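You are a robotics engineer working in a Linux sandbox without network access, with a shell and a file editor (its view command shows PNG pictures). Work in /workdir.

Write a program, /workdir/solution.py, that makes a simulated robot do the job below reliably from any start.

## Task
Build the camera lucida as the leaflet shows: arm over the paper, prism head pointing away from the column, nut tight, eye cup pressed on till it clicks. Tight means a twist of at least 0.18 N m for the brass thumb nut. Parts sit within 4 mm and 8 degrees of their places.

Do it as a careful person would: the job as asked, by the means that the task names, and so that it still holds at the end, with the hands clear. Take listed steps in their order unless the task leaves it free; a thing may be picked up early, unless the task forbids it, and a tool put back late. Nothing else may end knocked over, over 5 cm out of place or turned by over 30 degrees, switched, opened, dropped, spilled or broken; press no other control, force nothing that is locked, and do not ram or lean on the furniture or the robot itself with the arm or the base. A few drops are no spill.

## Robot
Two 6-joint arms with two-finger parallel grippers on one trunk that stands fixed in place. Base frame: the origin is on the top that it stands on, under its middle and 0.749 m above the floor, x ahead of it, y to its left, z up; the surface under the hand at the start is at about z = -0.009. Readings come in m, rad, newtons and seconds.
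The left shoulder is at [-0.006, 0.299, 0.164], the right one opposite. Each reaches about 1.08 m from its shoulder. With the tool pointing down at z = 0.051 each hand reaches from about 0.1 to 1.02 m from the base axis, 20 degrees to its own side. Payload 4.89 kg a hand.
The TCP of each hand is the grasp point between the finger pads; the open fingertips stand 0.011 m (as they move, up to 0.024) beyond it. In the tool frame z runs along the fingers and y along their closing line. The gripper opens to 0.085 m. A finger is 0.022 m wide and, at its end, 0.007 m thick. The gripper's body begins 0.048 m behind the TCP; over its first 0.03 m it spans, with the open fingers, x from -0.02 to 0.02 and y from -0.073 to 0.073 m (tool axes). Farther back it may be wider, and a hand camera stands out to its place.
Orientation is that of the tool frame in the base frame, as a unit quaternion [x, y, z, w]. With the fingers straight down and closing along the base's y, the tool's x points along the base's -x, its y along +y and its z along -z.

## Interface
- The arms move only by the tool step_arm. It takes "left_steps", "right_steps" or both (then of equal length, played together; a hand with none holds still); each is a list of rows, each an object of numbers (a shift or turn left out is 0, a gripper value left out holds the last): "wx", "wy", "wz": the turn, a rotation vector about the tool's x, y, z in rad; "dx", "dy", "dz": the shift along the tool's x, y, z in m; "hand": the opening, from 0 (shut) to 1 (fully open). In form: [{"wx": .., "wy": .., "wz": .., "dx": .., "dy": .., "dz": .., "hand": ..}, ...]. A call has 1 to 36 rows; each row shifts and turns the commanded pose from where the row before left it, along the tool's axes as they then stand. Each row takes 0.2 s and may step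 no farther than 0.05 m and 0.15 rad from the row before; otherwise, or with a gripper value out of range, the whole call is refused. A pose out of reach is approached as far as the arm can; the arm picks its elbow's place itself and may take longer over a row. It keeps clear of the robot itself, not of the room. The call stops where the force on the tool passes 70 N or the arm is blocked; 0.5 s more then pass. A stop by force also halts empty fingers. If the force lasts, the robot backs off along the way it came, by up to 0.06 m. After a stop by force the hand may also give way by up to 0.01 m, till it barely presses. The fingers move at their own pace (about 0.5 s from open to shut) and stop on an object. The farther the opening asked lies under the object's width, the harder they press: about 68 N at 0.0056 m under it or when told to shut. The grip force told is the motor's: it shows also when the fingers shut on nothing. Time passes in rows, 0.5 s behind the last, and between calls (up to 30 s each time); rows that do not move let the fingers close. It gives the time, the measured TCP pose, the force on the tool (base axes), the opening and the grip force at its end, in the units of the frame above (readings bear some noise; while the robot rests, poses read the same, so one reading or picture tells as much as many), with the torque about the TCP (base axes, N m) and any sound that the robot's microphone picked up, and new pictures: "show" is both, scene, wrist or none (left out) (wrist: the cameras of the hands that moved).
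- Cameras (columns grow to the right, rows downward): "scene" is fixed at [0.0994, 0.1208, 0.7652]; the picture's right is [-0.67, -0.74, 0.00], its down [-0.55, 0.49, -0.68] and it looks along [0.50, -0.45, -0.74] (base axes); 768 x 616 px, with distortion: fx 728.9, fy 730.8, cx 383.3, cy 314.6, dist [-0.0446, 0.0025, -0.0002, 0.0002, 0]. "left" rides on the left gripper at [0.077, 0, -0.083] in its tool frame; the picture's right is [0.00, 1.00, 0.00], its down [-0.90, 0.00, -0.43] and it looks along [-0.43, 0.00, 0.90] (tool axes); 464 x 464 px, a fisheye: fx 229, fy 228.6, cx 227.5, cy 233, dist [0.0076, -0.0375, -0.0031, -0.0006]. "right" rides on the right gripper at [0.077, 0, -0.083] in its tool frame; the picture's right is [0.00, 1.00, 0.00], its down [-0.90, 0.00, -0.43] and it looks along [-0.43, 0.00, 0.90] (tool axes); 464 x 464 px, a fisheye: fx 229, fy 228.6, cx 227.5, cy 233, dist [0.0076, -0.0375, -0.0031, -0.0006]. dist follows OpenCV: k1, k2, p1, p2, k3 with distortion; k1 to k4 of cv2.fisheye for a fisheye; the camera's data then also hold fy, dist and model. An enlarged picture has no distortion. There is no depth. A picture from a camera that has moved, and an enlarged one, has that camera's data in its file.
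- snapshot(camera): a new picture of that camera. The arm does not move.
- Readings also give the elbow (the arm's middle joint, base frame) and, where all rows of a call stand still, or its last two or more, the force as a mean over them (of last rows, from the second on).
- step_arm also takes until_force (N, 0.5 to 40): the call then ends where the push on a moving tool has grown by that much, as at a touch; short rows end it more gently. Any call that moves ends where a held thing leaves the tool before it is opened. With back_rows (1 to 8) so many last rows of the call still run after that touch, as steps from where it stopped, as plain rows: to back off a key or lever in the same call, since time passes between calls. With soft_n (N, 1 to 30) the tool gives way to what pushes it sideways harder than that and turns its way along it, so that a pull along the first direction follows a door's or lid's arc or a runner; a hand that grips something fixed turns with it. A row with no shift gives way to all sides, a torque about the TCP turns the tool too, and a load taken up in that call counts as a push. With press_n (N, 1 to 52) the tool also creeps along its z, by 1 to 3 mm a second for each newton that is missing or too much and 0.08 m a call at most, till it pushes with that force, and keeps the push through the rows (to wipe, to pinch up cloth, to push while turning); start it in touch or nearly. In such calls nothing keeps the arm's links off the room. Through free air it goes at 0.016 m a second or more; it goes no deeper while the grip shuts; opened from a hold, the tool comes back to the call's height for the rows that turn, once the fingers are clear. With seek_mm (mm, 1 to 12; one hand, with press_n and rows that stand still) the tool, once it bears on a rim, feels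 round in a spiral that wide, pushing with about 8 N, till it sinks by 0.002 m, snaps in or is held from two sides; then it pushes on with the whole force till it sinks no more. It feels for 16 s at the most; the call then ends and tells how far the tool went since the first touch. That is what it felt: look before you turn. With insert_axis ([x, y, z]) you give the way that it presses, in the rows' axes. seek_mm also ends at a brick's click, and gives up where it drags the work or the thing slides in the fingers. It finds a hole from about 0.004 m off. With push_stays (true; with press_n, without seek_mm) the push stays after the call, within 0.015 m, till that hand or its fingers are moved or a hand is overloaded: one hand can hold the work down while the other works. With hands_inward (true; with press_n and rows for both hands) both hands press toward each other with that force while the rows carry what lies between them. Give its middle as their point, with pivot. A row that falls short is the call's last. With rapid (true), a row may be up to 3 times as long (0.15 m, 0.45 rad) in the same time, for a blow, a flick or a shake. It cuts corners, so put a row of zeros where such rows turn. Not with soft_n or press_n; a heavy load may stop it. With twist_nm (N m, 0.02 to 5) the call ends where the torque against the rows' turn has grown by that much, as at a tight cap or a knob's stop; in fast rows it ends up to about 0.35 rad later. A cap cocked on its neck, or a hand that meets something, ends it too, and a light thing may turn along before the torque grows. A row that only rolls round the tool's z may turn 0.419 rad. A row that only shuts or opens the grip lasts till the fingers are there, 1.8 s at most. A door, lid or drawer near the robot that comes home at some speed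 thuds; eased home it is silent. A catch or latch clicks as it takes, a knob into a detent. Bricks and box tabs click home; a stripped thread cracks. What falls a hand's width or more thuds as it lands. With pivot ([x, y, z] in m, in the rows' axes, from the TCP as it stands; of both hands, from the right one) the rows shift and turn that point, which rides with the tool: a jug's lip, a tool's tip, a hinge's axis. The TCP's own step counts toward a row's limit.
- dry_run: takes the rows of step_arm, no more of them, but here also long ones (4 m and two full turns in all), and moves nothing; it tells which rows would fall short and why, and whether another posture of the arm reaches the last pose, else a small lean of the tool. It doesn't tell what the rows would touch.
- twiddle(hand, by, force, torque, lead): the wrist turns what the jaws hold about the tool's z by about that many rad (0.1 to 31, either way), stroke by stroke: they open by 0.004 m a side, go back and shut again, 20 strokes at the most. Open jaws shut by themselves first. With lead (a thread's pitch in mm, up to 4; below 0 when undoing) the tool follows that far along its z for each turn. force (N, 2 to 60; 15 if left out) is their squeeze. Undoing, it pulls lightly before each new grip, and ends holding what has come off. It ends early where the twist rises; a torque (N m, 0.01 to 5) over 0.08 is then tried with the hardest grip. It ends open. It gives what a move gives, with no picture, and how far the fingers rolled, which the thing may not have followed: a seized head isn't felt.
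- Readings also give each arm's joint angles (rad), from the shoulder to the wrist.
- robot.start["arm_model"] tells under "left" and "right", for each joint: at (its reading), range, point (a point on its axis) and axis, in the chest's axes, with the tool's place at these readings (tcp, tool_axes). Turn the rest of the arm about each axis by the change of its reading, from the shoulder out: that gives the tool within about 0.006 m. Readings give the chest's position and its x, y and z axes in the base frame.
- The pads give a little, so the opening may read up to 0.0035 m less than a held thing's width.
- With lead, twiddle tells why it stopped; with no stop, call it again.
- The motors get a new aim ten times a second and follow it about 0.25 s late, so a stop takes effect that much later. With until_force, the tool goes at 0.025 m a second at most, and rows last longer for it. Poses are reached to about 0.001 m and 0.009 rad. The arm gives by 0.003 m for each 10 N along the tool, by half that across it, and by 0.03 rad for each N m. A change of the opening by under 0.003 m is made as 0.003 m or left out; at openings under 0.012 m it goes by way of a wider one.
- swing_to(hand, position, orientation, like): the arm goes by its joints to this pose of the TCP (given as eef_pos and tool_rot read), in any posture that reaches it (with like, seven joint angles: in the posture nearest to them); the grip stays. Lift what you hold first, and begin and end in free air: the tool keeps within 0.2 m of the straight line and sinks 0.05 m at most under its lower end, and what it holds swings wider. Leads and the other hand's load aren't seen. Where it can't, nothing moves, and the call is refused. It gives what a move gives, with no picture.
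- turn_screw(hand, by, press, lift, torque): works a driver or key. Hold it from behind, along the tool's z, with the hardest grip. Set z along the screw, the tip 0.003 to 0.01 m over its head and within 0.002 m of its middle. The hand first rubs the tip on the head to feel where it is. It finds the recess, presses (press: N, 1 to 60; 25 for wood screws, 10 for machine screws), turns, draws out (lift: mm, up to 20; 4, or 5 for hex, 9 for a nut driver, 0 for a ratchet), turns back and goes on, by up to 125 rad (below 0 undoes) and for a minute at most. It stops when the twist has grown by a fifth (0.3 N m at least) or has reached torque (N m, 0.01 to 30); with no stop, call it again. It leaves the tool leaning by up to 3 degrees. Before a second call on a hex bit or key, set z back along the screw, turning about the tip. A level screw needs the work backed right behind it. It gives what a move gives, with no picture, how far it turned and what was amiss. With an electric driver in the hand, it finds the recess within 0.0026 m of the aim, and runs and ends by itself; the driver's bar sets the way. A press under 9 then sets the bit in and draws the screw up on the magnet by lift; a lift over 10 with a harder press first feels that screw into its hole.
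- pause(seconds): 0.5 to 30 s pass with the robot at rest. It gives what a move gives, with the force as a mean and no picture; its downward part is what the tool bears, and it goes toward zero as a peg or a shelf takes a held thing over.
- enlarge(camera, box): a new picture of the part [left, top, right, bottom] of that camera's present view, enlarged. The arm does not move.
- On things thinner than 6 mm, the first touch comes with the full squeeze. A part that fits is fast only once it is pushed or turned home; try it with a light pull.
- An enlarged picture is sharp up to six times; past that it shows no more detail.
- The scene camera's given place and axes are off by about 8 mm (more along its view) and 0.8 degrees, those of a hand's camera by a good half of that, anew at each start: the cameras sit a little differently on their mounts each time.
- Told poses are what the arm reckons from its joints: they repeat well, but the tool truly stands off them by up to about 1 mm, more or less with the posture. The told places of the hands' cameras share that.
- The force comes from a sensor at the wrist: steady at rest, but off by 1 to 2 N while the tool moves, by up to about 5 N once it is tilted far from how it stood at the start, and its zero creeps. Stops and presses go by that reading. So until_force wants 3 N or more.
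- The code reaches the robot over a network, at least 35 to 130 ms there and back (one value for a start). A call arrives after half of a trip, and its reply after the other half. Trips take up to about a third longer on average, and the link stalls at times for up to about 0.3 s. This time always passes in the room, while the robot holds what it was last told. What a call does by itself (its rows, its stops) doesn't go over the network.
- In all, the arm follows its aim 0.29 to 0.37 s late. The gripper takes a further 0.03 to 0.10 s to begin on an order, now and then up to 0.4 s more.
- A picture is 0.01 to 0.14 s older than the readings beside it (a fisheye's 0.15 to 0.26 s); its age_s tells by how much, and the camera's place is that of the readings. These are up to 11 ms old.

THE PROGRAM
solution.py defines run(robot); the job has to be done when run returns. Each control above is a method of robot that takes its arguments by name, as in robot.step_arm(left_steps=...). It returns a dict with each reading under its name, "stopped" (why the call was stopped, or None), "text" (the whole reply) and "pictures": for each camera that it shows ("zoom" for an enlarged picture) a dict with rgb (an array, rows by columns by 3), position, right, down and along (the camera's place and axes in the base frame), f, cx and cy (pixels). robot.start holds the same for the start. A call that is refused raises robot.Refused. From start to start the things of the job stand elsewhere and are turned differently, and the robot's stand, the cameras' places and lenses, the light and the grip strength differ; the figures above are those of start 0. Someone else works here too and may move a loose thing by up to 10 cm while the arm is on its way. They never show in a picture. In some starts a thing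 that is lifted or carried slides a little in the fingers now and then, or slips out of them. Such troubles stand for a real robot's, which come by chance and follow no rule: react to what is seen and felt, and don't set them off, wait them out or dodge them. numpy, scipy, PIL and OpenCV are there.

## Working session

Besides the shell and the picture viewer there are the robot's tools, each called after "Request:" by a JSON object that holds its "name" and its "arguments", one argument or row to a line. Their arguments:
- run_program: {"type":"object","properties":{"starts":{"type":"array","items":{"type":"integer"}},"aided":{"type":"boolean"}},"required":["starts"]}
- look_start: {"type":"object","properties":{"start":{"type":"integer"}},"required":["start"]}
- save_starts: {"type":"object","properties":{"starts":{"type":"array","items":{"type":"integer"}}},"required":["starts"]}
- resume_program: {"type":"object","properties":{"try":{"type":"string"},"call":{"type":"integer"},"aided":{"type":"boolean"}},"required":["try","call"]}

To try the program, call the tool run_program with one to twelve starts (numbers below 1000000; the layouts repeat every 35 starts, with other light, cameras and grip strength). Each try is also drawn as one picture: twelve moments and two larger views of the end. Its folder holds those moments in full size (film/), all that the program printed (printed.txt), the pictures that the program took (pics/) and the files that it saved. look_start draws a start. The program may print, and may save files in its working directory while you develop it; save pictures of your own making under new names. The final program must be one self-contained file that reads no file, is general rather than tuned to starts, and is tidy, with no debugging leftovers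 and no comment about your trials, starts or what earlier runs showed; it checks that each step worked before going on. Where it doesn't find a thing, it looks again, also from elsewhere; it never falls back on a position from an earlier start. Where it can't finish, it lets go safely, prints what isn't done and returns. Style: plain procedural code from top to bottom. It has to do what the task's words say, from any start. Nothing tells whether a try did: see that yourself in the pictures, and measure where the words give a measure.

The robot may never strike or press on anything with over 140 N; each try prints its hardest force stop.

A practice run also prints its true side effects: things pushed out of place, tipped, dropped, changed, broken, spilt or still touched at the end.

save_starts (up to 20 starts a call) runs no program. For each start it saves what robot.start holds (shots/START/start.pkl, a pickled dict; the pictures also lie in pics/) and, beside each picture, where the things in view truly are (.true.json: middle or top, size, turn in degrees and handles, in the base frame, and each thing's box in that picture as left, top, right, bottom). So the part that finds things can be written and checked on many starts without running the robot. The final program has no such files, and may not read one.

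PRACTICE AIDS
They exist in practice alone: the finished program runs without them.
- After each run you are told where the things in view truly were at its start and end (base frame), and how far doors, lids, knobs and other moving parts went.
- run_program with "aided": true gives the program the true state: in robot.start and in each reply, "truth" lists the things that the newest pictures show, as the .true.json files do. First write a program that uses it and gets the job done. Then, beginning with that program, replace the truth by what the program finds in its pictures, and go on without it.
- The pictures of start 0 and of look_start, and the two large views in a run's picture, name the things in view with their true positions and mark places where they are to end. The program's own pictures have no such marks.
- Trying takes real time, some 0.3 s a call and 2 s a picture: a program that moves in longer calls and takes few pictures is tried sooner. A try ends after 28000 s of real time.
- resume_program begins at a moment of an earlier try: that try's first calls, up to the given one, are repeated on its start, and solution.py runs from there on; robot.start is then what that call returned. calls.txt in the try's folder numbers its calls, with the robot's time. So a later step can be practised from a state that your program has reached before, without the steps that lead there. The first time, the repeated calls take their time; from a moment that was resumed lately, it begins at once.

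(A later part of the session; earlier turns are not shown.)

```bash
cd /workdir && wc -l src/*.py && cat src/a_geometry.py
```

```text
  244 src/a_geometry.py
  355 src/b_vision.py
  205 src/c_motion.py
  172 src/d_find.py
  449 src/e_work.py
 1425 total
"""Builds the camera lucida with the right arm: column, arm, nut, prism head, eye cup.

Parts are found by fitting their edges to the hand camera's pictures, on the table, in the
fingers and again once in place. Lengths are in mm and poses are 4x4 matrices in the base frame.
"""
from itertools import chain, islice, product, takewhile

import cv2
import numpy as np
from numpy.linalg import inv, norm
from scipy.spatial.transform import Rotation

# What is known so far: the newest reading, the tool's pose, the parts' poses and so on.
state = {}


class Failed(Exception):
    """A step did not work."""


# ---------------------------------------------------------------- poses

def frame(shift=(0, 0, 0), turn=(0, 0, 0)):
    pose = np.eye(4)
    pose[:3, :3] = cv2.Rodrigues(np.array(turn, float))[0]
    pose[:3, 3] = shift
    return pose


def spin(angle):
    return frame(turn=(0, 0, angle))


def along_z(distance):
    return frame((0, 0, distance))


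def raised(pose, height):
    return along_z(height) @ pose


def apply(pose, points):
    return np.asarray(points, float) @ pose[:3, :3].T + pose[:3, 3]


def turn_of(pose):
    return Rotation.from_matrix(pose[:3, :3]).as_rotvec()


def yaw_of(pose):
    return np.arctan2(pose[1, 0], pose[0, 0])


def lean_of(pose):
    return np.arccos(np.clip(pose[2, 2], -1, 1))


DOWN = frame(turn=(0, np.pi, 0))                                            # fingers down
CAMERA = frame((76.4, 0, -83.25), (0, -0.4448, 0)) @ spin(np.pi / 2)        # told place on the tool


# ---------------------------------------------------------------- shapes
# A shape has edge samples (point, stretch of edge), convex solids (half spaces), which hide what is
# behind them, upright drums, whose outline depends on the view, and boxes (low, high corner).

def line(a, b):
    a, b = np.array(a, float), np.array(b, float)
    steps = np.linspace(0.1, 0.9, int(np.clip(norm(b - a) / 1.6, 2, 22)))[:, None]
    return np.hstack([a + steps * (b - a), np.tile((b - a) / len(steps), (len(steps), 1))])


def oblong(x0, x1, y, z):
    corners = [(x0, -y, z), (x1, -y, z), (x1, y, z), (x0, y, z)]
    return {"edges": [line(corners[i - 1], corners[i]) for i in range(4)]}


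def ring(r, z, x=0):
    a = np.linspace(0, 2 * np.pi, int(np.clip(6 * r, 16, 48)), endpoint=False)
    u, v = r * np.cos(a), r * np.sin(a)
    return {"edges": [np.stack([x + u, v, z + 0 * a, -v * a[1], u * a[1], 0 * a], 1)]}


def block(x0, x1, y, z0, z1, sides=True):
    edges = oblong(x0, x1, y, z1)["edges"]
    if sides:
        edges += oblong(x0, x1, y, z0)["edges"]
        edges += [line((u, v, z0), (u, v, z1)) for u in (x0, x1) for v in (-y, y)]
    solid = np.c_[np.vstack([np.eye(3), -np.eye(3)]), [x1, y, z1, -x0, y, -z0]]
    return {"edges": edges, "solids": [solid], "boxes": [[(x0, -y, z0), (x1, y, z1)]]}


def drum(r0, r1, z0, z1, x=0):
    a = np.linspace(0, 2 * np.pi, 24, endpoint=False)
    flare = (r1 - r0) / (z1 - z0)
    wall = np.stack([np.cos(a), np.sin(a), 0 * a - flare, 0.99 * r0 + x * np.cos(a) - flare * z0], 1)
    return {"solids": [np.vstack([wall, (0, 0, 1, z1), (0, 0, -1, -z0)])],
            "drums": [(r0, r1, z0, z1, x)], "boxes": [[(x - r1, -r1, z0), (x + r1, r1, z1)]]}


def shape(*pieces):
    whole = {key: [item for piece in pieces for item in piece.get(key, [])]
             for key in ("edges", "solids", "drums", "boxes")}
    whole["boxes"] = np.array(whole["boxes"], float)
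    return whole


# The kit's proportions; its size is measured. Each part's z is up as built and its x points
# from the column to the paper.
SHAPES = {
    "board": shape(block(-26.6, 203.2, 79.9, 0, 20.3, False), oblong(44, 193.2, 70.25, 21.9),
                   block(-16, 16, 32, 20.3, 24, False), block(-15.9, 15.9, 15.9, 24, 55.4, False),
                   oblong(-7.3, 7.3, 7.3, 55.4)),
    "holder": shape(block(-35.2, 35.2, 35.2, 0, 26.4, False)),
    "column": shape(block(-7.03, 7.03, 7.03, 1.5, 107.7), block(-11.87, 11.87, 11.87, 107.7, 111.5),
                    block(-5.02, 5.02, 5.02, 111.5, 124.7), drum(3, 3, 126, 141), ring(2.03, 142)),
    "arm": shape(block(-13.7, 92.9, 12.8, 0.1, 14.7), oblong(-5.45, 5.45, 5.45, 14.7), oblong(-5.45, 5.45, 5.45, 0.1),
                 block(73.15, 83.2, 5.02, 14.9, 26.8), block(75.3, 81.05, 2.85, 26.8, 29, False)),
    "nut": shape(drum(13.05, 13.05, 5.9, 15), drum(12.1, 12.1, 4.9, 5.9), drum(12.1, 12.1, 15, 16.1),
                 drum(8.05, 8.05, 0, 4.9), ring(8.05, 0), ring(3.33, 0), ring(12.1, 4.9), ring(12.1, 16.1),
                 ring(3.33, 16.1)),
    "head": shape(block(-21.8, 21.8, 14.8, 0.1, 27.1), oblong(-15.3, -4.7, 5.3, 0), oblong(6.4, 19.6, 9, 0),
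                  drum(6, 6, 27.1, 33.6, 10), drum(6, 4.72, 33.6, 35, 10),
                  ring(6, 33.6, 10), ring(4.72, 35, 10), ring(3.1, 35, 10)),
    "cup": shape(drum(11.5, 11.5, 0, 11.8), drum(11.5, 13.1, 11.8, 17),
                 ring(11.5, 0), ring(13.1, 17), ring(11.2, 17)),
}

# The leaflet's steps: each part, what it goes on, where its origin then is on that, and how far
# it slides in.
STEPS = {
    "column": ("board", (0, 0, 22), 34),
    "arm": ("column", (0, 0, 111.6), 30.5),
    "nut": ("column", (0, 0, 126.6), 15.5),
    "head": ("arm", (88.2, 0, 15), 14),
    "cup": ("head", (10, 0, 28), 7),
}
# In how many ways round a part looks the same.
SYMMETRY = {"board": 1, "holder": 4, "column": 4, "arm": 1, "nut": 16, "head": 1, "cup": 16}
# The directions in a part that point up when it rests, or is about to tip upright; the handiest first.
UP = (0, 0, 1)
RESTS = {
    "board": [UP],
    "holder": [UP],
    "column": [(1, 0, 0.047)],
    "arm": [UP, (0, 1, 1), (0, -1, 1), (1, 0, 0), (-1, 0, 0), (0, 1, 0), (0, -1, 0), (0.16, 0, -1)],
    "nut": [UP, (1, 0, 0), (1, 0, 0.82), (1e-6, 0, -1)],
    "head": [UP, (1, 0, 0), (-1, 0, 0), (0, 1, 0), (0, -1, 0), (0.29, 0, -1)],
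    "cup": [UP, (1, 0, 0.09), (1e-6, 0, -1)],
}
USUAL_SCALE = 0.96


def sized(lengths):
    return state["scale"] * np.asarray(lengths, float)


def bounds(kind):
    boxes = SHAPES[kind]["boxes"]
    return sized([boxes[:, 0].min(0), boxes[:, 1].max(0)])


def corners(kind, pose):
    return apply(pose, np.stack(np.meshgrid(*bounds(kind).T), -1).reshape(-1, 3))


def middle(kind, pose):
    return apply(pose, bounds(kind).mean(0))


def underside(kind, up):
    """How far a part reaches below its origin when this direction in it points up."""
    return -sized(SHAPES[kind]["boxes"] * up).min(1).sum(1).min()


def set_on(kind, pose, spot):
    """The pose shifted till the part rests on the spot."""
    return frame(spot - np.r_[middle(kind, pose)[:2], pose[2, 3] - underside(kind, pose[2, :3])]) @ pose


def resting(kind, up, spot):
    """The pose of a part that rests on a spot with this direction in it pointing up."""
    axis = np.cross(up, UP)
    return set_on(kind, frame(turn=axis / (norm(axis) + 1e-12) * np.arccos(up[2] / norm(up))), spot)


def turned(kind, pose, angles):
    """The pose turned about the upright through the part's middle, by each of the angles."""
    pivot = frame(middle(kind, pose))
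    return [pivot @ spin(angle) @ inv(pivot) @ pose for angle in angles]


def alike(kind, pose):
    """The poses in which a part looks as it does in this one."""
    return [pose @ spin(2 * np.pi * k / SYMMETRY[kind]) for k in range(SYMMETRY[kind])]


def seat_of(kind):
    base, origin, _ = STEPS[kind]
    return state["poses"][base] @ frame(sized(origin))


def box_distance(points, pose, box):
    beyond = abs(apply(inv(pose), points) - box.mean(0)) - np.ptp(box, axis=0) / 2
    return norm(np.maximum(beyond, 0), axis=1) + np.minimum(beyond.max(1), 0)


def room_round(points, skip):
    """How far points are from the obstacles and from all parts but the skipped ones."""
    things = [(pose, sized(box)) for kind, pose in state["poses"].items() if kind not in skip
              for box in SHAPES[kind]["boxes"]]
    distances = [box_distance(points, *thing) for thing in things + state["obstacles"]]
    return np.reshape(distances, (-1, len(points))).min(0, initial=1000)


def unhidden(points, eye, solids, margin):
    """Tells which points the eye sees past these solids, each grown by the margin."""
    seen = np.ones(len(points), bool)
    for solid in solids:
        outside = points @ solid[:, :3].T - solid[:, 3] - margin
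        rate = (eye - points) @ solid[:, :3].T + 1e-9
        crossing = -outside / rate
        seen &= (np.where(rate < 0, crossing, 0).max(1, initial=0)
                 >= np.where(rate > 0, crossing, 1).min(1, initial=1))
    return seen


def visible_edges(kind, pose, eye):
    """The edge samples of a lone part that face the eye, in the part's unscaled frame."""
    eye = apply(inv(pose), eye) / state["scale"]
    edges = list(SHAPES[kind]["edges"])
    for r0, r1, z0, z1, x in SHAPES[kind]["drums"]:
        bearing = np.arctan2(eye[1], eye[0] - x)
        spread = np.arccos(r1 / max(np.hypot(eye[1], eye[0] - x), r1))
        edges += [line((x + r0 * np.cos(a), r0 * np.sin(a), z0), (x + r1 * np.cos(a), r1 * np.sin(a), z1))
                  for a in (bearing - spread, bearing + spread) if spread > 0.5 and z1 - z0 > 2]
    edges = np.vstack(edges)
    return edges[unhidden(edges[:, :3], eye, SHAPES[kind]["solids"], -0.15)]


def fingertip(opening):
    """How far the fingertips stand beyond the TCP."""
    return np.sqrt(57 ** 2 - (opening / 2 - 6) ** 2) - 33
```

```bash
cd /workdir && cat src/e_work.py
```

```text
# ---------------------------------------------------------------- picking and placing

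# The grips on each part, the best first: the point between the pads, the turn that brings y onto
# the closing line, the width there, and the greatest tilt about that line, in degrees.
SIDES, ENDS, FACES = (0, 0, 0), (0, 0, np.pi / 2), (np.pi / 2, 0, 0)
GRIPS = {
    "column": [((0, 0, 103), SIDES, 24, 15), *[((0, 0, z), SIDES, 14.1, 135) for z in (64, 78, 50, 92, 34, 14)],
               ((0, 0, 109), SIDES, 24, 135)],
    "arm": [((x, 0, 7.5), turn, width, 180) for x in (34, 48, 20, 60, 4, 82) for turn, width in ((SIDES, 26), (FACES, 15))],
    "nut": [((0, 0, 10), SIDES, 26, 180), ((0, 0, 8), FACES, 16.1, 180)],
    "head": [((-2, 0, 13.5), SIDES, 30, 180), ((0, 0, 13.5), ENDS, 44, 180), ((-11, 0, 13.5), FACES, 27, 180)],
    "cup": [((0, 0, 9), SIDES, 26, 180), ((0, 0, 8.5), FACES, 17, 180)],
}
STEADY = (0.8, 0.4, 0.8, 0.004, 0.012, 0.01)
SLID = (3, 0.3, 3, 0.004, 0.08, 0.01)
GAP = 14                         # how much wider than a part the fingers open to let it go
ROOMY, CRAMPED = (10, 0.5), (4, -4)      # the same when they come to it, and the least room round them
LIFT = 45
TWIST, TIGHT = 0.27, 0.21        # N m aimed at and accepted, both with a margin over the 0.18 asked
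TRIES = 10
ALL_ROUND = np.radians(range(0, 360, 30))


def fits_in_hand(kind, tool, width):
    """Tells whether nothing of a part but the gripped faces meets the fingers or the palm."""
    pads = product(range(-12, 13, 3), (-width / 2 - 1.5, width / 2 + 1.5), fingertip(width) - np.arange(0, 50, 3))
    points = apply(tool, [*pads, (0, 0, -46)])
    return all(box_distance(points, frame(), box).min() > 0 for box in sized(SHAPES[kind]["boxes"]))


def tilts_of(kind, grip, ups):
    """Yields a grip's tool poses, in the part's frame, that suit rests with these directions up.

    The fingertips reach as far past the grip's point as keeps them off the ground in each rest.
    A round part is squeezed out unless they get past its widest place; the nut is let go a little high.
    """
    point, turn, width, most = sized(grip[0]), grip[1], sized(grip[2]), grip[3]
    heights = ups @ point + [underside(kind, up) for up in ups] + (0, 4 if kind == "nut" else 0)
    least = {"nut": 2.5, "cup": -2}.get(kind, -4)
    for tilt, flip in product(np.radians(range(-most, most + 1, 15)), (0, np.pi)):
        tool = frame(point, turn) @ frame(turn=(0, tilt, 0)) @ DOWN @ spin(flip)
        x, y, z = (ups @ tool[:3, :3]).T
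        room = (heights - 2 - 11 * abs(x) - (width / 2 + GAP) * abs(y)) / np.maximum(-z, 0.1)
        tool = tool @ along_z(min(6.5, *room) - fingertip(width))
        if abs(y).max() < 0.75 and z.max() < 0.1 and room.min() > least and fits_in_hand(kind, tool, width):
            yield tool


def free_spots(kind):
    """Roomy spots on the bare mat, near the middle of the arm's reach."""
    points, seen, redder, bluer, lighter = colour_map(state["before"][0])
    bare = cv2.medianBlur(np.uint8(seen & (abs(redder) < 0.09) & (abs(bluer) < 0.12) & (lighter > -0.7)), 5)
    room = np.minimum(2 * cv2.distanceTransform(bare, cv2.DIST_L2, 5),
                      room_round(points.reshape(-1, 3), [kind]).reshape(bare.shape))
    merit = np.minimum(room, 100) - norm(points[..., :2] - lookout(0)[:2, 3], axis=2) / 8
    return [np.r_[point[:2], state["table"]] for _, point in peaks_of(merit + 100, points, merit.max() + 75, 35)[:3]]


def laid_out(kind, pose, spots, angles=ALL_ROUND):
    """The pose set on each of the spots and turned by each of the angles, where the part has room."""
    goals = [goal for free in spots for goal in turned(kind, set_on(kind, pose, free), angles)]
    return [goal for goal in goals if room_round(corners(kind, goal), [kind]).min() > 10]


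def options(kind):
    """Yields where a part may go next, best first: (equal poses, depth to slide in, greatest lean).

    Last comes its present rest, at a free spot and turned, so that the next grip differs.
    """
    yield alike(kind, seat_of(kind)), sized(STEPS[kind][2]), 1.65 if kind == "column" else 0.82
    pose, spots = state["poses"][kind], free_spots(kind)
    handier = takewhile(lambda up: max(way[2, :3] @ up for way in alike(kind, pose)) < 0.97 * norm(up), RESTS[kind])
    rests = [laid_out(kind, resting(kind, up, spots[0]), spots) for up in handier]
    for goals in rests + [laid_out(kind, pose, spots, ALL_ROUND[3:6]), laid_out(kind, pose, spots)]:
        if goals:
            yield goals, 0, 1.3


def goal_for(robot, kind, hold, width, option):
    """The best of an option's poses to which a part can be brought with this hold, or None."""
    goals, depth, most = option
    tools = [goal @ inv(hold) for goal in goals if lean_of(goal @ inv(hold) @ DOWN) < most]
    return next((tool @ hold for tool in workable(robot, tools, width + GAP, (0, 0, depth + 22), [kind], -1)), None)


def strayed(tool):
    """Tells whether a tool pose lies beyond the kit, where unknown things may stand."""
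    return tool[0, 3] > state["far end"] + 60


def allowed(tool):
    """Rules out grips like one that has failed, and a hand that leans among unknown things."""
    return (not any(norm(turn_of(inv(other) @ tool)) < 0.5 and norm((other - tool)[:3, 3]) < 12 for other in state["barred"])
            and not (strayed(tool) and tool[2, 2] > -0.95 and tool[0, 2] < 3 * abs(tool[1, 2])))


def hover(kind, tool):
    """Where the hand waits before it goes down to a grip."""
    lowest = max(tool[2, 3] + LIFT + 90 * strayed(tool), corners(kind, state["poses"][kind])[:, 2].max() + 35)
    return at_height(lowest, tool @ along_z(-DRAW))


def plan(robot, kind):
    """Chooses a grip with which a part can be brought to its seat, or else to a handier rest.

    At the goal the hand should lean little, and with its camera on top.
    Gives the tool's pose, the part's width there and the opening to come with, or None.
    """
    for (gap, least), option, grip in product((ROOMY, CRAMPED), options(kind), GRIPS[kind]):
        goal, width = option[0][0], sized(grip[2])
        ways = [(pose, tool) for pose in alike(kind, state["poses"][kind])
                for tool in tilts_of(kind, grip, np.array([pose[2, :3], goal[2, :3]]))
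                if lean_of(goal @ tool @ DOWN) < option[2] and allowed(pose @ tool)]
        costs = [awkwardness(pose @ tool, width + gap, (0, 0, LIFT), [kind], least)
                 + 5 * lean_of(goal @ tool @ DOWN) ** 2 + 4 * max(-(goal @ tool)[2, 0], 0) for pose, tool in ways]
        for pose, tool in cheapest(ways, costs):
            if (route(robot, hover(kind, pose @ tool), pose @ tool @ along_z(-DRAW), pose @ tool)
                    and goal_for(robot, kind, inv(tool), width, option) is not None):
                log("plan", kind, "depth", option[1], "up", goal[2, :3], "grip", grip[0], "width", width, gap, "tool", pose @ tool, "roll", posture(pose @ tool)[0])
                state["poses"][kind] = pose
                return pose @ tool, width, width + gap
    return None


def see_hold(robot):
    """Measures how the held part sits in the fingers; tells whether it was seen there."""
    kind = state["held"]
    view = close_look(robot, corners(kind, state["tool"] @ state["hold"]), 20)
    tool = view["tool"]
    pose, quality = steady = fit(kind, tool @ state["hold"], [view], STEADY, 1.5, tool)
    if quality < 0.86:
        slid = best_of(fit(kind, tool @ frame((x, 0, z), (0, tilt, 0)) @ state["hold"], [view], SLID, axes=tool)
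                       for x, z, tilt in product((0, -4, 4), (0, 4, 8), (0, -0.15, 0.15)))
        if slid[1] > quality + 0.06:
            pose, quality = fit(kind, slid[0], [view], SLID, 1.2, tool)
    log("hold", kind, quality, steady[1], "opening", state["opening"], state["reply"]["right_grip_force"], "change", inv(tool) @ pose @ inv(state["hold"]), shot=([view], kind, pose))
    if quality > 0.5:
        state["hold"] = inv(tool) @ pose
    return quality > 0.5


def check_hold(robot):
    if not see_hold(robot):
        raise Failed("it is not in the fingers as it should be")


def feel(robot, *stops, force):
    """Goes slowly through the stops; tells whether a touch ended that."""
    return bool(play(robot, through(list(stops), 4.5) + 2 * [stops[-1]], until_force=force))


def approach(robot, kind, tool, opening):
    """Brings the fingers down to a part, if it is still in its place, the last bit along themselves."""
    pose = state["poses"][kind]
    set_opening(robot, opening)
    travel(robot, hover(kind, tool))
    view = close_look(robot, corners(kind, pose), 20)
    seen, quality = fit(kind, pose, [view], (3, 3, 0.5, 0.01, 0.01, 0.05))
    log("still there", kind, quality, seen[:3, 3] - pose[:3, 3], shot=([view], kind, seen))
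    if quality < 0.45 or norm(middle(kind, seen) - middle(kind, pose)) > 3:
        raise Failed("it has been moved")
    if feel(robot, tool @ along_z(-DRAW), tool, force=10):
        state["barred"].append(tool)
        raise Failed("the fingers met something on their way to it")


def drag_clear(robot, kind):
    """Draws a hemmed-in part toward free room, with the fingertips on its top."""
    pose = state["poses"][kind]
    points = apply(pose, sized(np.vstack(SHAPES[kind]["edges"])[:, :3]))
    shifts = [apply(spin(angle), (35, 0, 0)) for angle in ALL_ROUND]
    shift = max(shifts, key=lambda way: sum(room_round(points + k * way + (0, 0, 8), [kind]).min() / k for k in (0.3, 1)))
    centre = middle(kind, pose)[:2]
    top = points[norm(points[:, :2] - centre, axis=1) < 20, 2].max()
    tools = [frame((*centre, top + 3 + fingertip(13))) @ DOWN @ spin(angle) for angle in ALL_ROUND]
    for tool in filter(allowed, workable(robot, tools, 13, (0, 0, LIFT), [kind], -4)):
        approach(robot, kind, tool, 13)
        play(robot, [tool] * 6 + through([frame(shift) @ state["tool"]], 3), press_n=8)
        log("drag", shift, state["tool"], tool, state["reply"])
        state["poses"][kind] = frame(shift) @ pose
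        return let_go(robot)
    raise Failed("there is no way to grip it")


def pick(robot, kind):
    """Grips a part and lifts it; one that can't be gripped is only drawn clear."""
    grip = plan(robot, kind)
    if not grip:
        return drag_clear(robot, kind)
    tool, width, opening = grip
    approach(robot, kind, tool, opening)
    for squeeze in (4, 7) if kind == "cup" else (7,):
        if state["reply"]["right_grip_force"] < 10:
            set_opening(robot, width - squeeze)
    state.update(held=kind, hold=inv(state["tool"]) @ state["poses"][kind], clicked=False)
    if state["opening"] < width - 5 or not see_hold(robot):
        state["barred"].append(tool)
        let_go(robot)
        raise Failed("the fingers did not take it properly")
    move(robot, [raised(tool, LIFT + 90 * strayed(tool))])
    return check_hold(robot)


def check_board(robot, goal):
    """Makes sure that the board still stands where it was measured, unless the hand hides it."""
    board = state["poses"]["board"]
    view = close_look(robot, corners("board", board))
    seen, quality = fit("board", board, [view], ON_TABLE)
    shift = (seen @ inv(board) @ goal - goal)[:2, 3]
    log("board check", quality, shift, len(match_edges(view, "board", board, 1)[0]), shot=([view], "board", seen))
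    if len(match_edges(view, "board", board, 1)[0]) > 50 and (quality < 0.45 or norm(shift) > 3):
        raise Failed("the board has moved")


def put_down(robot, goal, depth):
    """Brings the held part down on its goal and lets go once it has gone in, or rests there."""
    def gap():
        return (state["tool"] @ state["hold"] - goal)[2, 3]

    kind = state["held"]
    axis = goal[:3, 2] if depth else np.array(UP)
    enough = depth - 4 if depth and kind in FASTENED else 5 if depth else 12
    travel(robot, frame((depth + 22) * axis) @ goal @ inv(state["hold"]))
    check_hold(robot)
    if depth:
        check_board(robot, goal)
    if clearance(goal @ inv(state["hold"]), state["opening"] + GAP, [kind, STEPS[kind][0]]) < -4:
        raise Failed("it has slid in the fingers")
    for _ in range(3):
        move(robot, [frame((depth + 7) * axis) @ goal @ inv(state["hold"])])
        check_hold(robot)
        if norm(turn_of(inv(goal) @ state["tool"] @ state["hold"])) < 0.025:
            break
    tool = frame((goal - state["tool"] @ state["hold"])[:3, 3]) @ state["tool"]
    for force in (5, 10) if depth else (5,):
        if gap() > enough or force == 5:
            touched = play(robot, [frame(h * axis) @ tool for h in np.arange(gap() - 1, -12, -2)], until_force=force)
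            if depth and not touched:
                raise Failed("nothing was felt under it")
            log("down", gap(), inv(goal) @ state["tool"] @ state["hold"], state["reply"]["right_contact_force"])
    if depth and gap() > enough:
        play(robot, [state["tool"]] * 10, press_n=12, seek_mm=3, insert_axis=(-axis @ tool[:3, :3]).tolist())
        log("seek", gap(), inv(goal) @ state["tool"] @ state["hold"], state["reply"])
    if gap() > enough:
        raise Failed("it did not go all the way down")
    state["poses"][kind] = raised(seat_of(kind), gap()) if depth else goal
    let_go(robot)


def let_go(robot):
    """Stops pushing, opens the fingers and draws them away."""
    if norm(state["reply"]["right_contact_force"]) > 7:
        play(robot, through([eased((0.12, 0.12, 0.27))], 4))
    state["held"] = None
    set_opening(robot, state["opening"] + GAP)
    near = state["tool"] @ along_z(-DRAW)
    move(robot, [near, raised(near, 35)], 20)
    set_opening(robot, 85)


def put_away(robot):
    """Lowers the held part on a free spot till it touches, however it sits in the fingers."""
    kind = state["held"]
    goals = laid_out(kind, DOWN @ state["hold"], free_spots(kind))
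    goal = goal_for(robot, kind, state["hold"], state["opening"], (goals, 0, np.pi))
    if goal is None:
        raise Failed("there is nowhere to put it")
    travel(robot, raised(goal, 30) @ inv(state["hold"]))
    feel(robot, raised(state["tool"], -40), force=5)
    state["poses"][kind] = goal
    let_go(robot)


def carry(robot, kind):
    """Takes the held part to the best place that its hold allows."""
    for option in options(kind):
        goal = goal_for(robot, kind, state["hold"], state["opening"], option)
        if goal is not None:
            return put_down(robot, goal, option[1])
    return put_away(robot)


def seated(kind, proud=3):
    """Tells whether a part is on its seat, standing no higher than so much above it."""
    off = inv(seat_of(kind)) @ state["poses"][kind]
    angle = lean_of(off) if SYMMETRY[kind] > 4 else norm(turn_of(off))
    log("seated?", kind, off)
    return norm(off[:2, 3]) < 3 and -4 < off[2, 3] < proud and angle < 0.12


def from_the_top(robot, kind, opening, height):
    """Brings the fingertips straight down to this height on a part."""
    over = frame(state["poses"][kind][:3, 3] + (0, 0, sized(height) + fingertip(opening))) @ DOWN
    for tool in workable(robot, alike(kind, over), opening, (0, 0, LIFT), STEPS):
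        return approach(robot, kind, tool, opening)
    raise Failed("it is out of reach")


def twist_home(robot, push):
    """Turns the nut on in small steps while the twist grows; gives the greatest twist felt.

    The push keeps the board from turning along.
    """
    over = frame((*state["tool"][:2, 3], seat_of("nut")[2, 3] + 7 + fingertip(25))) @ DOWN
    move(robot, [over @ spin(-0.5 - posture(over)[0])], 10)
    zero = state["reply"]["right_wrist_torque"][2]
    set_opening(robot, 10)
    twists = []
    while len(twists) < 14 and max(twists, default=0) < TWIST:
        play(robot, [state["tool"] @ spin(angle) for angle in (0.02, 0.04, 0.06, 0.06, 0.06, 0.06)], press_n=push)
        if state["tool"][2, 3] < over[2, 3] - 4:
            break
        twists.append(state["reply"]["right_wrist_torque"][2] - zero)
        if len(twists) > 5 and max(twists[-4:]) < max(twists[:-4]) + 0.02:
            break
    log("twist", push, twists, "sunk", over[2, 3] - state["tool"][2, 3], state["reply"]["right_grip_force"])
    let_go(robot)
    return max(twists, default=0)


def tighten(robot):
    """Runs the nut down till it bears, then twists it tight."""
    for push in (14, 22, 6):
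        from_the_top(robot, "nut", 40, 5.5)
        for _ in range(6):
            note(robot.twiddle(hand="right", by=25, force=20, torque=0.08, lead=1.0))
            log("twiddle", state["reply"]["stopped"], state["reply"].get("fingers rolled"), inv(seat_of("nut")) @ state["tool"])
            if state["reply"]["stopped"]:
                break
        twist = twist_home(robot, push)
        state["poses"]["nut"] = seat_of("nut")
        locate(robot, "nut")
        if twist > TIGHT and seated("nut"):
            return print(f"The nut took {twist:.2f} N m.")
    raise Failed("it did not get tight")


def press(robot):
    """Presses on the cup's rim with the fingertips, harder and harder, till it clicks."""
    if not state["clicked"]:
        from_the_top(robot, "cup", 13, 20)
        for force in (5, 10, 20, 30, 40, 48, 52, 52):
            play(robot, [eased((0.1, 0.1, 0))] * 8, press_n=force)
            log("press", force, state["reply"]["right_contact_force"], state["reply"].get("heard"), state["opening"], inv(seat_of("cup")) @ state["tool"])
            if state["clicked"]:
                break
        let_go(robot)
        locate(robot, "cup")
    if not (state["clicked"] and seated("cup")):
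        raise Failed("it did not click home")


FASTENED = {"nut": tighten, "cup": press}


# ---------------------------------------------------------------- the job

def mount(robot, kind):
    """Brings a part to its seat, by way of other rests where it lies badly, and fastens it."""
    for _ in range(6):
        if not state["held"]:
            locate(robot, kind)
            if seated(kind, STEPS[kind][2] - 3.5 if kind in FASTENED else 3):
                break
            pick(robot, kind)
        if state["held"]:
            carry(robot, kind)
    else:
        raise Failed("it did not go into place")
    if kind in FASTENED:
        mark("fasten " + kind)
        FASTENED[kind](robot)


def back_off(robot):
    """Gets the hand clear after a mishap, and rid of a load that sits in it in an unknown way."""
    note(robot.pause(seconds=0.5))
    tool = state["tool"]
    up = raised(tool, np.clip(state["table"] + CRUISE - tool[2, 3], 0, 60))
    away = [up, frame((tool[:3, 3] - state["base"]) * (0.3, 0.3, 0)) @ up, tool @ along_z(-60)]
    away.sort(key=lambda pose: clearance(pose, state["opening"]) < 0)
    move(robot, [next((pose for pose in away if reachable(robot, [pose])), up)], 20)
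    if not state["held"]:
        set_opening(robot, 85)
    elif not see_hold(robot):
        put_away(robot)


def get_ready(robot):
    """Finds the leaflets and the kit, and calibrates the camera."""
    views, missing = survey(robot, ["board", "holder"], 3)
    if "board" in missing:
        raise Failed("the board was not found")
    state["obstacles"] = find_obstacles(views)
    calibrate(robot)
    survey(robot, ["holder", "arm", "nut", "head", "cup"])
    state["far end"] = max(middle(*item)[0] for item in state["poses"].items())


def add_part(robot, kind, again):
    """One step of the leaflet. Pictures taken before it help to find the part if it is lost."""
    if not again:
        state["before"], _ = survey(robot, [], 3)
    elif state["held"]:
        find_work(robot)
    mount(robot, kind)
    state["built"].append(kind)


def build(robot):
    """Takes the steps in their order, and tries each again when it fails."""
    for step in ["getting ready", *STEPS]:
        mark(step)
        for attempt in range(TRIES):
            try:
                if attempt:
                    back_off(robot)
                if step in STEPS:
                    add_part(robot, step, attempt)
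                else:
                    get_ready(robot)
                break
            except (Failed, robot.Refused) as trouble:
                print(f"{step}: {trouble}")
                log("FAILED", step, str(trouble), state["tool"])
                mark("failed")
        else:
            return


def run(robot):
    shoulder = np.add(robot.start["chest position"], robot.start["arm_model"]["right"]["point"][0])
    state.clear()
    state.update({"poses": {}, "obstacles": [], "built": [], "before": [], "barred": [], "held": None, "clicked": False,
                  "mount": np.eye(4), "scale": USUAL_SCALE, "table": -5.0, "calibrated": False,
                  "lens": robot.start["pictures"]["right"], "base": 1000 * shoulder, "far end": np.inf})
    note(robot.start)
    try:
        park_left_arm(robot)
        move(robot, [raised(state["tool"], max(350 - state["tool"][2, 3], 0)), raised(lookout(0), 70)])
        build(robot)
        back_off(robot)
        if state["held"]:
            put_away(robot)
        travel(robot, lookout(0))
    except (Failed, robot.Refused) as trouble:
        print(trouble)
    undone = [kind for kind in STEPS if kind not in state["built"]]
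    print("Not done: " + ", ".join(undone) if undone else "The camera lucida is built.")
```

```bash
cd /workdir && cat src/b_vision.py
```

```text
# ---------------------------------------------------------------- fitting shapes to pictures

def prepare(picture):
    """Adds a smoothed image to a picture, with the poses of camera, hand and load as it was taken."""
    told = frame(1000 * np.array(picture["position"]))
    axes = np.stack([picture["right"], picture["down"], picture["along"]], 1)
    told[:3, :3] = Rotation.from_matrix(axes).as_matrix()
    image = cv2.GaussianBlur(np.float32(picture["rgb"]) + 40, (0, 0), 0.7)
    tool = told @ inv(CAMERA)
    load = {state["held"]: tool @ state["hold"]} if state["held"] else {}
    return dict(picture, told=told, image=image, tool=tool, opening=state["opening"], load=load)


def camera_of(view):
    return view["told"] @ state["mount"]


def project(view, points):
    local = apply(inv(camera_of(view)), points)
    if view.get("model") == "fisheye":
        radius = norm(local[..., :2], axis=-1, keepdims=True) + 1e-9
        angle = np.minimum(np.arctan2(radius, local[..., 2:]), 1.3)
        flat = local[..., :2] / radius * angle * np.polyval([*view["dist"][::-1], 1], angle ** 2)
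    else:
        flat = local[..., :2] / np.maximum(local[..., 2:], 1)
    return flat * (view["f"], view.get("fy", view["f"])) + (view["cx"], view["cy"])


def sample(image, pixels):
    return cv2.remap(image, np.float32(pixels), None, cv2.INTER_LINEAR, borderMode=cv2.BORDER_REPLICATE)


def in_sight(view, points, others=()):
    """Tells which points lie in the picture, hidden neither by the fingers nor by other parts."""
    pixels = project(view, points)
    size = np.array(view["image"].shape[1::-1])
    seen = ((pixels > 3) & (pixels < size - 4)).all(1)
    if view.get("model") == "fisheye":
        seen &= norm(pixels - size / 2, axis=1) < size[0] / 2 - 6
    eye = camera_of(view)[:3, 3]
    half = view["opening"] / 2
    hand = [(0, block(-150, 20, 50, -150, -50))]
    for side in (-1, 1):
        hand += [(side * (half + 8.5), block(-11, 11, 8, -20, fingertip(2 * half))),
                 (side * (0.8 * half + 15), block(-11, 11, 15, -70, -20))]
    for aside, piece in hand:
        to_piece = inv(view["tool"] @ frame((0, aside, 0)))
        seen &= unhidden(apply(to_piece, points), apply(to_piece, eye), piece["solids"], 1)
    for kind, pose in others:
        seen &= unhidden(apply(inv(pose), points) / state["scale"], apply(inv(pose), eye) / state["scale"],
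                         SHAPES[kind]["solids"], 0.5)
    return seen


def match_edges(view, kind, pose, reach):
    """Looks across each visible edge sample for the picture's edge, up to reach mm away.

    Gives the samples' points, the pixels found, the normals, the weights and the misses in mm.
    """
    eye = camera_of(view)[:3, 3]
    edges = visible_edges(kind, pose, eye)
    others = [item for item in {**state["poses"], **view["load"]}.items() if item[0] != kind]
    edges = edges[in_sight(view, apply(pose, sized(edges[:, :3])), others)]
    if len(edges) < 8:
        return np.zeros((0, 3)), np.zeros((0, 2)), np.zeros((0, 2)), np.zeros(0), np.zeros(0)
    points = apply(pose, sized(edges[:, :3]))
    pixels = project(view, points)
    tangents = project(view, points + 0.1 * edges[:, 3:] @ pose[:3, :3].T) - pixels
    tangents /= norm(tangents, axis=1, keepdims=True) + 1e-9
    normals = tangents[:, ::-1] * (1, -1)
    per_mm = view["f"] / norm(points.mean(0) - eye)
    reach = max(np.ceil(reach * per_mm), 2)
    offsets = np.arange(-reach - 1, reach + 1.1, 0.5)
    across = pixels[:, None] + offsets[:, None] * normals[:, None]
    profile = np.mean([sample(view["image"], across + k * tangents[:, None]) for k in (-2, 0, 2)], 0)
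    slope = norm(profile[:, 2:] - profile[:, :-2], axis=2)
    before, here, after, offsets = slope[:, :-2], slope[:, 1:-1], slope[:, 2:], offsets[2:-2]
    peaks = (here > before) & (here >= after)
    contrast = peaks * here / profile[:, 2:-2].mean(2)
    best = (np.arange(len(edges)), (np.sqrt(contrast) * np.exp(-1.5 * (offsets / reach) ** 2)).argmax(1))
    found = offsets[best[1]] + ((before - after) / np.minimum(before - 2 * here + after, -1e-9) * peaks)[best] / 4
    weights = np.clip((contrast[best] - 0.012) / 0.05, 0, 1)
    return edges[:, :3], pixels + found[:, None] * normals, normals, weights, abs(found) / np.clip(per_mm, 2.4, 4)


def robust_step(misses, weights, spread, offset, width):
    """One Gauss-Newton step on misses(step) that discounts outliers and keeps to a prior."""
    start = misses(0 * spread)
    slopes = np.stack([(misses(nudge) - start) * 1e3 for nudge in np.diag(spread) * 1e-3], 1)
    step = 0 * spread
    for _ in range(6):
        trust = weights / (1 + ((start + slopes @ step) / width) ** 2) / (3 * width) ** 2
        step = -np.linalg.solve(slopes.T @ (slopes * trust[:, None]) + np.eye(len(spread)),
                                slopes.T @ (trust * start) + offset / spread)
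    return step * spread


def fit(kind, pose, views, spread, reach=2.5, axes=np.eye(4)):
    """Fits a part's pose to pictures; gives it and the share of its edges that were found.

    spread tells how far it may be off, as three shifts and three turns in the given axes.
    """
    pivot = frame(middle(kind, pose), turn_of(axes))
    relative, spread, offset = inv(pivot) @ pose, np.array(spread, float), np.zeros(6)

    def moved(step):
        return pivot @ frame(*np.split(offset + step, 2)) @ relative

    def misses(step):
        return np.concatenate([((project(view, apply(moved(step), sized(m[0]))) - m[1]) * m[2]).sum(1)
                               for view, m in zip(views, matches)])

    for span in np.geomspace(reach, 0.4, 7):
        matches = [match_edges(view, kind, moved(0), span) for view in views]
        weights = np.concatenate([m[3] for m in matches])
        if weights.sum() < 8:
            return pose, 0.0
        offset += robust_step(misses, weights, spread, offset, max(np.median(abs(misses(0))), 0.6))
    return moved(0), agreement(kind, [(view, moved(0)) for view in views])


def agreement(kind, sightings):
    """The share of a part's visible edges that show in these (picture, pose) pairs."""
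    matches = [match_edges(view, kind, pose, 1.2) for view, pose in sightings]
    found = np.concatenate([np.minimum(3 * m[3], 1) * (m[4] < 0.42) for m in matches])
    return found.sum() / (len(found) + 5)


def best_of(fits):
    return max(fits, key=lambda item: item[1])


def from_above(view, image, centre, half, step):
    """The image as it lies on a level square round the centre, with x down and y across."""
    ticks = step * np.arange(-half, half + 1)
    points = centre + np.stack(np.meshgrid(ticks, ticks, [0], indexing="ij"), -1)[:, :, 0]
    return sample(image, project(view, points)), points


def search(views, kind, guesses, radius):
    """Slides each guessed pose about by up to radius; gives them with scores, the best match first."""
    centre = middle(kind, guesses[0])
    extent = norm(np.ptp(bounds(kind), axis=0))
    eyes = [camera_of(view)[:3, 3] for view in views]
    per_mm = views[0]["f"] / norm(centre - eyes[0])
    step = max(extent / 90, 0.8, 0.7 / per_mm)
    half, slide = int(0.65 * extent / step), int(radius / step) + 1
    fields = []
    for view in views:
        smooth = cv2.GaussianBlur(np.log(view["image"]), (0, 0), 0.4 * step * per_mm)
        plan, _ = from_above(view, smooth, centre, half + slide, step)
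        slant = ((np.gradient(plan, axis=0) + 1j * np.gradient(plan, axis=1)) ** 2).sum(2)
        slant /= abs(slant) + 0.07 ** 2
        fields.append(cv2.GaussianBlur(np.float32(np.dstack([slant.real, slant.imag])), (0, 0), 1.0))
    ranked = []
    for pose in guesses:
        match, length = 0, 0
        for eye, field in zip(eyes, fields):
            edges = visible_edges(kind, pose, eye)
            rays = apply(pose, sized([edges[:, :3], edges[:, :3] + edges[:, 3:]])) - eye
            starts, ends = (eye + rays * (centre[2] - eye[2]) / rays[..., 2:] - centre)[..., :2] / step
            strokes = (ends - starts) @ (1, 1j) + 1e-9
            strokes *= -strokes / abs(strokes)
            stencil = np.zeros((2 * half + 1, 2 * half + 1, 2), np.float32)
            cells = np.clip(np.rint(starts + half), 0, 2 * half).astype(int)
            np.add.at(stencil, tuple(cells.T), np.c_[strokes.real, strokes.imag])
            match += cv2.matchTemplate(field, stencil, cv2.TM_CCORR)
            length += abs(strokes).sum()
        _, score, _, (j, i) = cv2.minMaxLoc(match)
        ranked.append((score / length, frame(((i - slide) * step, (j - slide) * step, 0)) @ pose))
    return sorted(ranked, key=lambda item: -item[0])


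def ways_round(kind, pose):
    """The pose and those that look different when it is turned about the upright."""
    repeats = SYMMETRY[kind] if abs(pose[2, 2]) > 0.99 else 1
    step = np.radians(10 if np.ptp(corners(kind, pose)[:, :2], axis=0).max() < 60 else 4)
    return turned(kind, pose, [0] if repeats > 4 else np.arange(0, 2 * np.pi / repeats, step))


def colour_map(view):
    """The table from above: its points, which of them are seen, and colours against the mat's."""
    centre = np.array([*camera_of(view)[:2, 3], state["table"] + 15]) + (30, 0, 0)
    plan, points = from_above(view, np.log(np.float32(view["rgb"]) + 10), centre, 190, 2)
    plan = cv2.GaussianBlur(plan, (0, 0), 0.8)
    pixels = project(view, points)
    size = view["rgb"].shape[0]
    seen = (norm(pixels - size / 2, axis=2) < size / 2 - 8) & (pixels[..., 1] < 0.56 * size)
    near = plan[seen & (norm(points - centre, axis=2) < 220)]
    greenness = near @ (-0.7, 1, -0.3)
    red, green, blue = np.moveaxis(plan - np.median(near[greenness > np.percentile(greenness, 60)], 0), 2, 0)
    return points, seen, red - green, blue - green, green


def peaks_of(score, points, least, apart):
    """The highest peaks of a map, as (height, point)."""
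    peaks = []
    while len(peaks) < 40 and score.max() > least:
        _, height, _, (j, i) = cv2.minMaxLoc(score)
        peaks.append((height, points[i, j]))
        cv2.circle(score, (j, i), apart, 0, -1)
    return peaks


def likely_spots(view, kind):
    """Places on the mat that have the part's colour and about its size, the likeliest first."""
    points, seen, redder, bluer, lighter = colour_map(view)
    white = (lighter > 0.05) & (redder > 0.06) & (bluer > -0.1)
    brass = (redder > 0.08) & (redder < 0.55) & (lighter > -0.15)
    colour, width = {
        "board": (white, 110),
        "holder": ((redder > 0.2) & (redder < 0.7) & (bluer < -0.08) & (lighter > -0.55), 55),
        "column": (brass, 14),
        "arm": (white, 20),
        "nut": (brass, 20),
        "head": ((redder > 0.04) & (redder < 0.4) & (bluer > -0.02) & (lighter < -0.15), 26),
        "cup": ((redder > 0.7) & (bluer > -0.35), 18),
    }[kind]
    mat = (abs(redder) < 0.09) & (abs(bluer) < 0.12)

    def share(mask, side):
        return cv2.blur(np.float32(mask & seen), (int(side / 2) | 1,) * 2)

    score = (share(colour, width) - share(colour, 2.6 * width)) * np.minimum(share(mat, 2 * width + 60), 0.35)
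    return [np.r_[point[:2], state["table"]] for _, point in peaks_of(score, points, 0.05, int(0.4 * width + 10))]


def candidates(view, kind, rests):
    """Rough poses of a part that lies in one of these rests in a wide picture, the likeliest first."""
    spots = [spot for spot in likely_spots(view, kind)
             if kind == "board" or room_round([spot + (0, 0, 15)], [kind, *STEPS])[0] > 5]
    radius = 60 if kind in ("board", "column", "arm") else 20
    ranked = [search([view], kind, [pose for up in rests for pose in ways_round(kind, resting(kind, up, spot))], radius)[0]
              for spot in spots[:720 // radius]]
    return [item[1] for item in sorted(ranked, key=lambda item: -item[0])[:3] if item[0] > 0.25]


ON_TABLE = (5, 5, 0.5, 0.002, 0.002, 0.1)
ROUGHLY = (8, 8, 10, 0.02, 0.02, 0.1)
ANYHOW = (8, 8, 8, 0.15, 0.15, 0.15)
NEARBY = 45


def pin_down(view, kind, pose, radius, spread):
    """Finds a part within radius of a rough pose; gives its pose and how well that fits."""
    fits = []
    for height in (0, -10, 10) if spread == ROUGHLY else (0,):
        guesses = turned(kind, raised(pose, height), np.radians(np.arange(-15, 16, 3)))
        rough = search([view], kind, guesses, radius)[0][1]
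        fits.append(fit(kind, fit(kind, rough, [view], spread)[0], [view], spread))
    return best_of(fits)


def fit_all_round(kind, pose, views, spread):
    """Fits a part to pictures from several sides; in judging it, each may be a little off."""
    pose = fit(kind, fit(kind, pose, views, spread)[0], views, spread, 1.5)[0]
    play = (0.4, 0.4, 0.4, 0.003, 0.003, 0.003)
    return pose, agreement(kind, [(view, fit(kind, pose, [view], play, 1)[0]) for view in views])


def possible(kind, pose):
    """Tells whether a part can lie so, rather than in the table or in something else."""
    others = [middle(other, state["poses"][other]) for other in STEPS if other != kind and other in state["poses"]]
    return (pose[2, 3] - underside(kind, pose[2, :3]) > state["table"] - 3
            and room_round(apply(pose, sized(SHAPES[kind]["boxes"].mean(1))), [kind]).min() > -3
            and all(norm(middle(kind, pose) - other) > 10 for other in others))


def likeliest(views, kind, guesses, count):
    return list(islice((pose for _, pose in search(views, kind, guesses, NEARBY) if possible(kind, pose)), count))


def best_possible(views, kind, guesses):
    fits = [fit_all_round(kind, pose, views, ANYHOW) for pose in guesses]
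    return best_of((pose, quality * possible(kind, pose)) for pose, quality in fits)


def recognise(views, kind, spot):
    """Finds a part near a spot, however it lies; gives its pose and how well that fits.

    The poses in which it rests on a level top are tried first, then ever finer tilts of the best.
    As its body looks much the same on any face, the best is also tried turned over.
    """
    likely = [pose for up in {UP, *RESTS[kind]} for pose in likeliest(views, kind, [
        pose for height in range(0, 35, 7) for pose in ways_round(kind, resting(kind, up, spot + (0, 0, height)))], 4)]
    body = sized(SHAPES[kind]["boxes"][0].mean(0))
    turnovers = [frame(body, turn) @ frame(-body) for turn in Rotation.create_group("O").as_rotvec()]
    chance, best = np.random.default_rng(0), (None, 0)
    for wobble in (0.35, 0.2, 0.1, 0) if likely else ():
        pose = best_possible(views, kind, likely)[0]
        overturned = [pose @ turn for turn in turnovers if possible(kind, pose @ turn)]
        best = best_of([best, best_possible(views, kind, [pose] + overturned)])
        log("recognise", wobble, best[1])
        if best[1] > 0.78 or not wobble:
            break
        guesses = []
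        for pose in 1500 // len(likely) * likely:
            tilted = frame(turn=chance.normal(0, wobble, 3) * (1, 1, 0.4)) @ pose
            centre = (*spot[:2], middle(kind, pose)[2] + chance.normal(0, 12 * wobble))
            guesses.append(frame(centre - middle(kind, tilted)) @ tilted)
        likely = likeliest(views, kind, guesses, 16) or likely
    return best


def changed_spots(before, after):
    """Places where something other than the mat has appeared between two sets of wide pictures."""
    changes = []
    for old, new in zip(before, after):
        points, seen, redder, bluer, lighter = colour_map(new)
        was, now = np.dstack(colour_map(old)[2:]), np.dstack([redder, bluer, lighter])
        beyond = now - np.clip(now, cv2.erode(was, np.ones((5, 5))), cv2.dilate(was, np.ones((5, 5))))
        fresh = seen & (norm(beyond * (1, 1, 0.7), axis=2) > 0.1) & ((abs(redder) > 0.07) | (abs(bluer) > 0.12))
        changes += peaks_of(cv2.GaussianBlur(np.float32(fresh), (0, 0), 12), points, 0.015, 35)
    spots = []
    for _, point in sorted(changes, key=lambda item: -item[0]):
        if all(norm(point[:2] - other[:2]) > 45 for other in spots):
            spots.append(np.r_[point[:2], state["table"]])
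    return spots[:5]


def find_obstacles(views):
    """The slanted leaflets beside the work and the wall behind them, from where their feet meet the mat."""
    foot = []
    for view in views:
        points, seen, redder, bluer, lighter = colour_map(view)
        white = seen & (lighter > -0.25) & (redder > 0.06) & (redder < 0.35) & (bluer > -0.07)
        mat = seen & (redder < 0.06) & (abs(bluer) < 0.12)
        behind = np.mean([np.roll(white, k, 1) for k in range(1, 30)], 0)
        foot.append(points[white & ~np.roll(white, -1, 1) & np.roll(mat, -3, 1) & np.roll(mat, -4, 1)
                           & np.roll(mat, -7, 1) & (behind > 0.6)])
    foot = np.vstack(foot)
    foot = foot[box_distance(foot, state["poses"]["board"], bounds("board")) > 12]
    obstacles = []
    for _ in range(2):
        lines = []
        for angle in np.radians(np.arange(-45, 46)):
            across = apply(spin(-angle), foot)[:, 1]
            counts, levels = np.histogram(across, np.arange(-1500, 1000, 4))
            counts = np.convolve(counts, (1, 1), "same")
            lines.append((counts.max(), angle, levels[counts.argmax()]))
        count, angle, level = max(lines)
        if count < 100:
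            break
        local = apply(spin(-angle), foot)
        left, right = np.percentile(local[abs(local[:, 1] - level) < 5, 0], (1, 99))
        extra = np.clip(440 - (right - left), 20, 110)
        edge = spin(angle) @ frame((0, level - 6, state["table"]))
        slope = edge @ frame(turn=(np.radians(30), 0, 0))
        obstacles += [(slope, np.array([(left - extra, -150, 0), (right + extra, 0, 335)])),
                      (slope, np.array([(right, -150, 0), (right + 400, -20, 335)])),
                      (edge, np.array([(left - extra, -500, 0), (right + 400, -200, 1500)]))]
        foot = foot[abs(local[:, 1] - level) > 12]
    return obstacles
```

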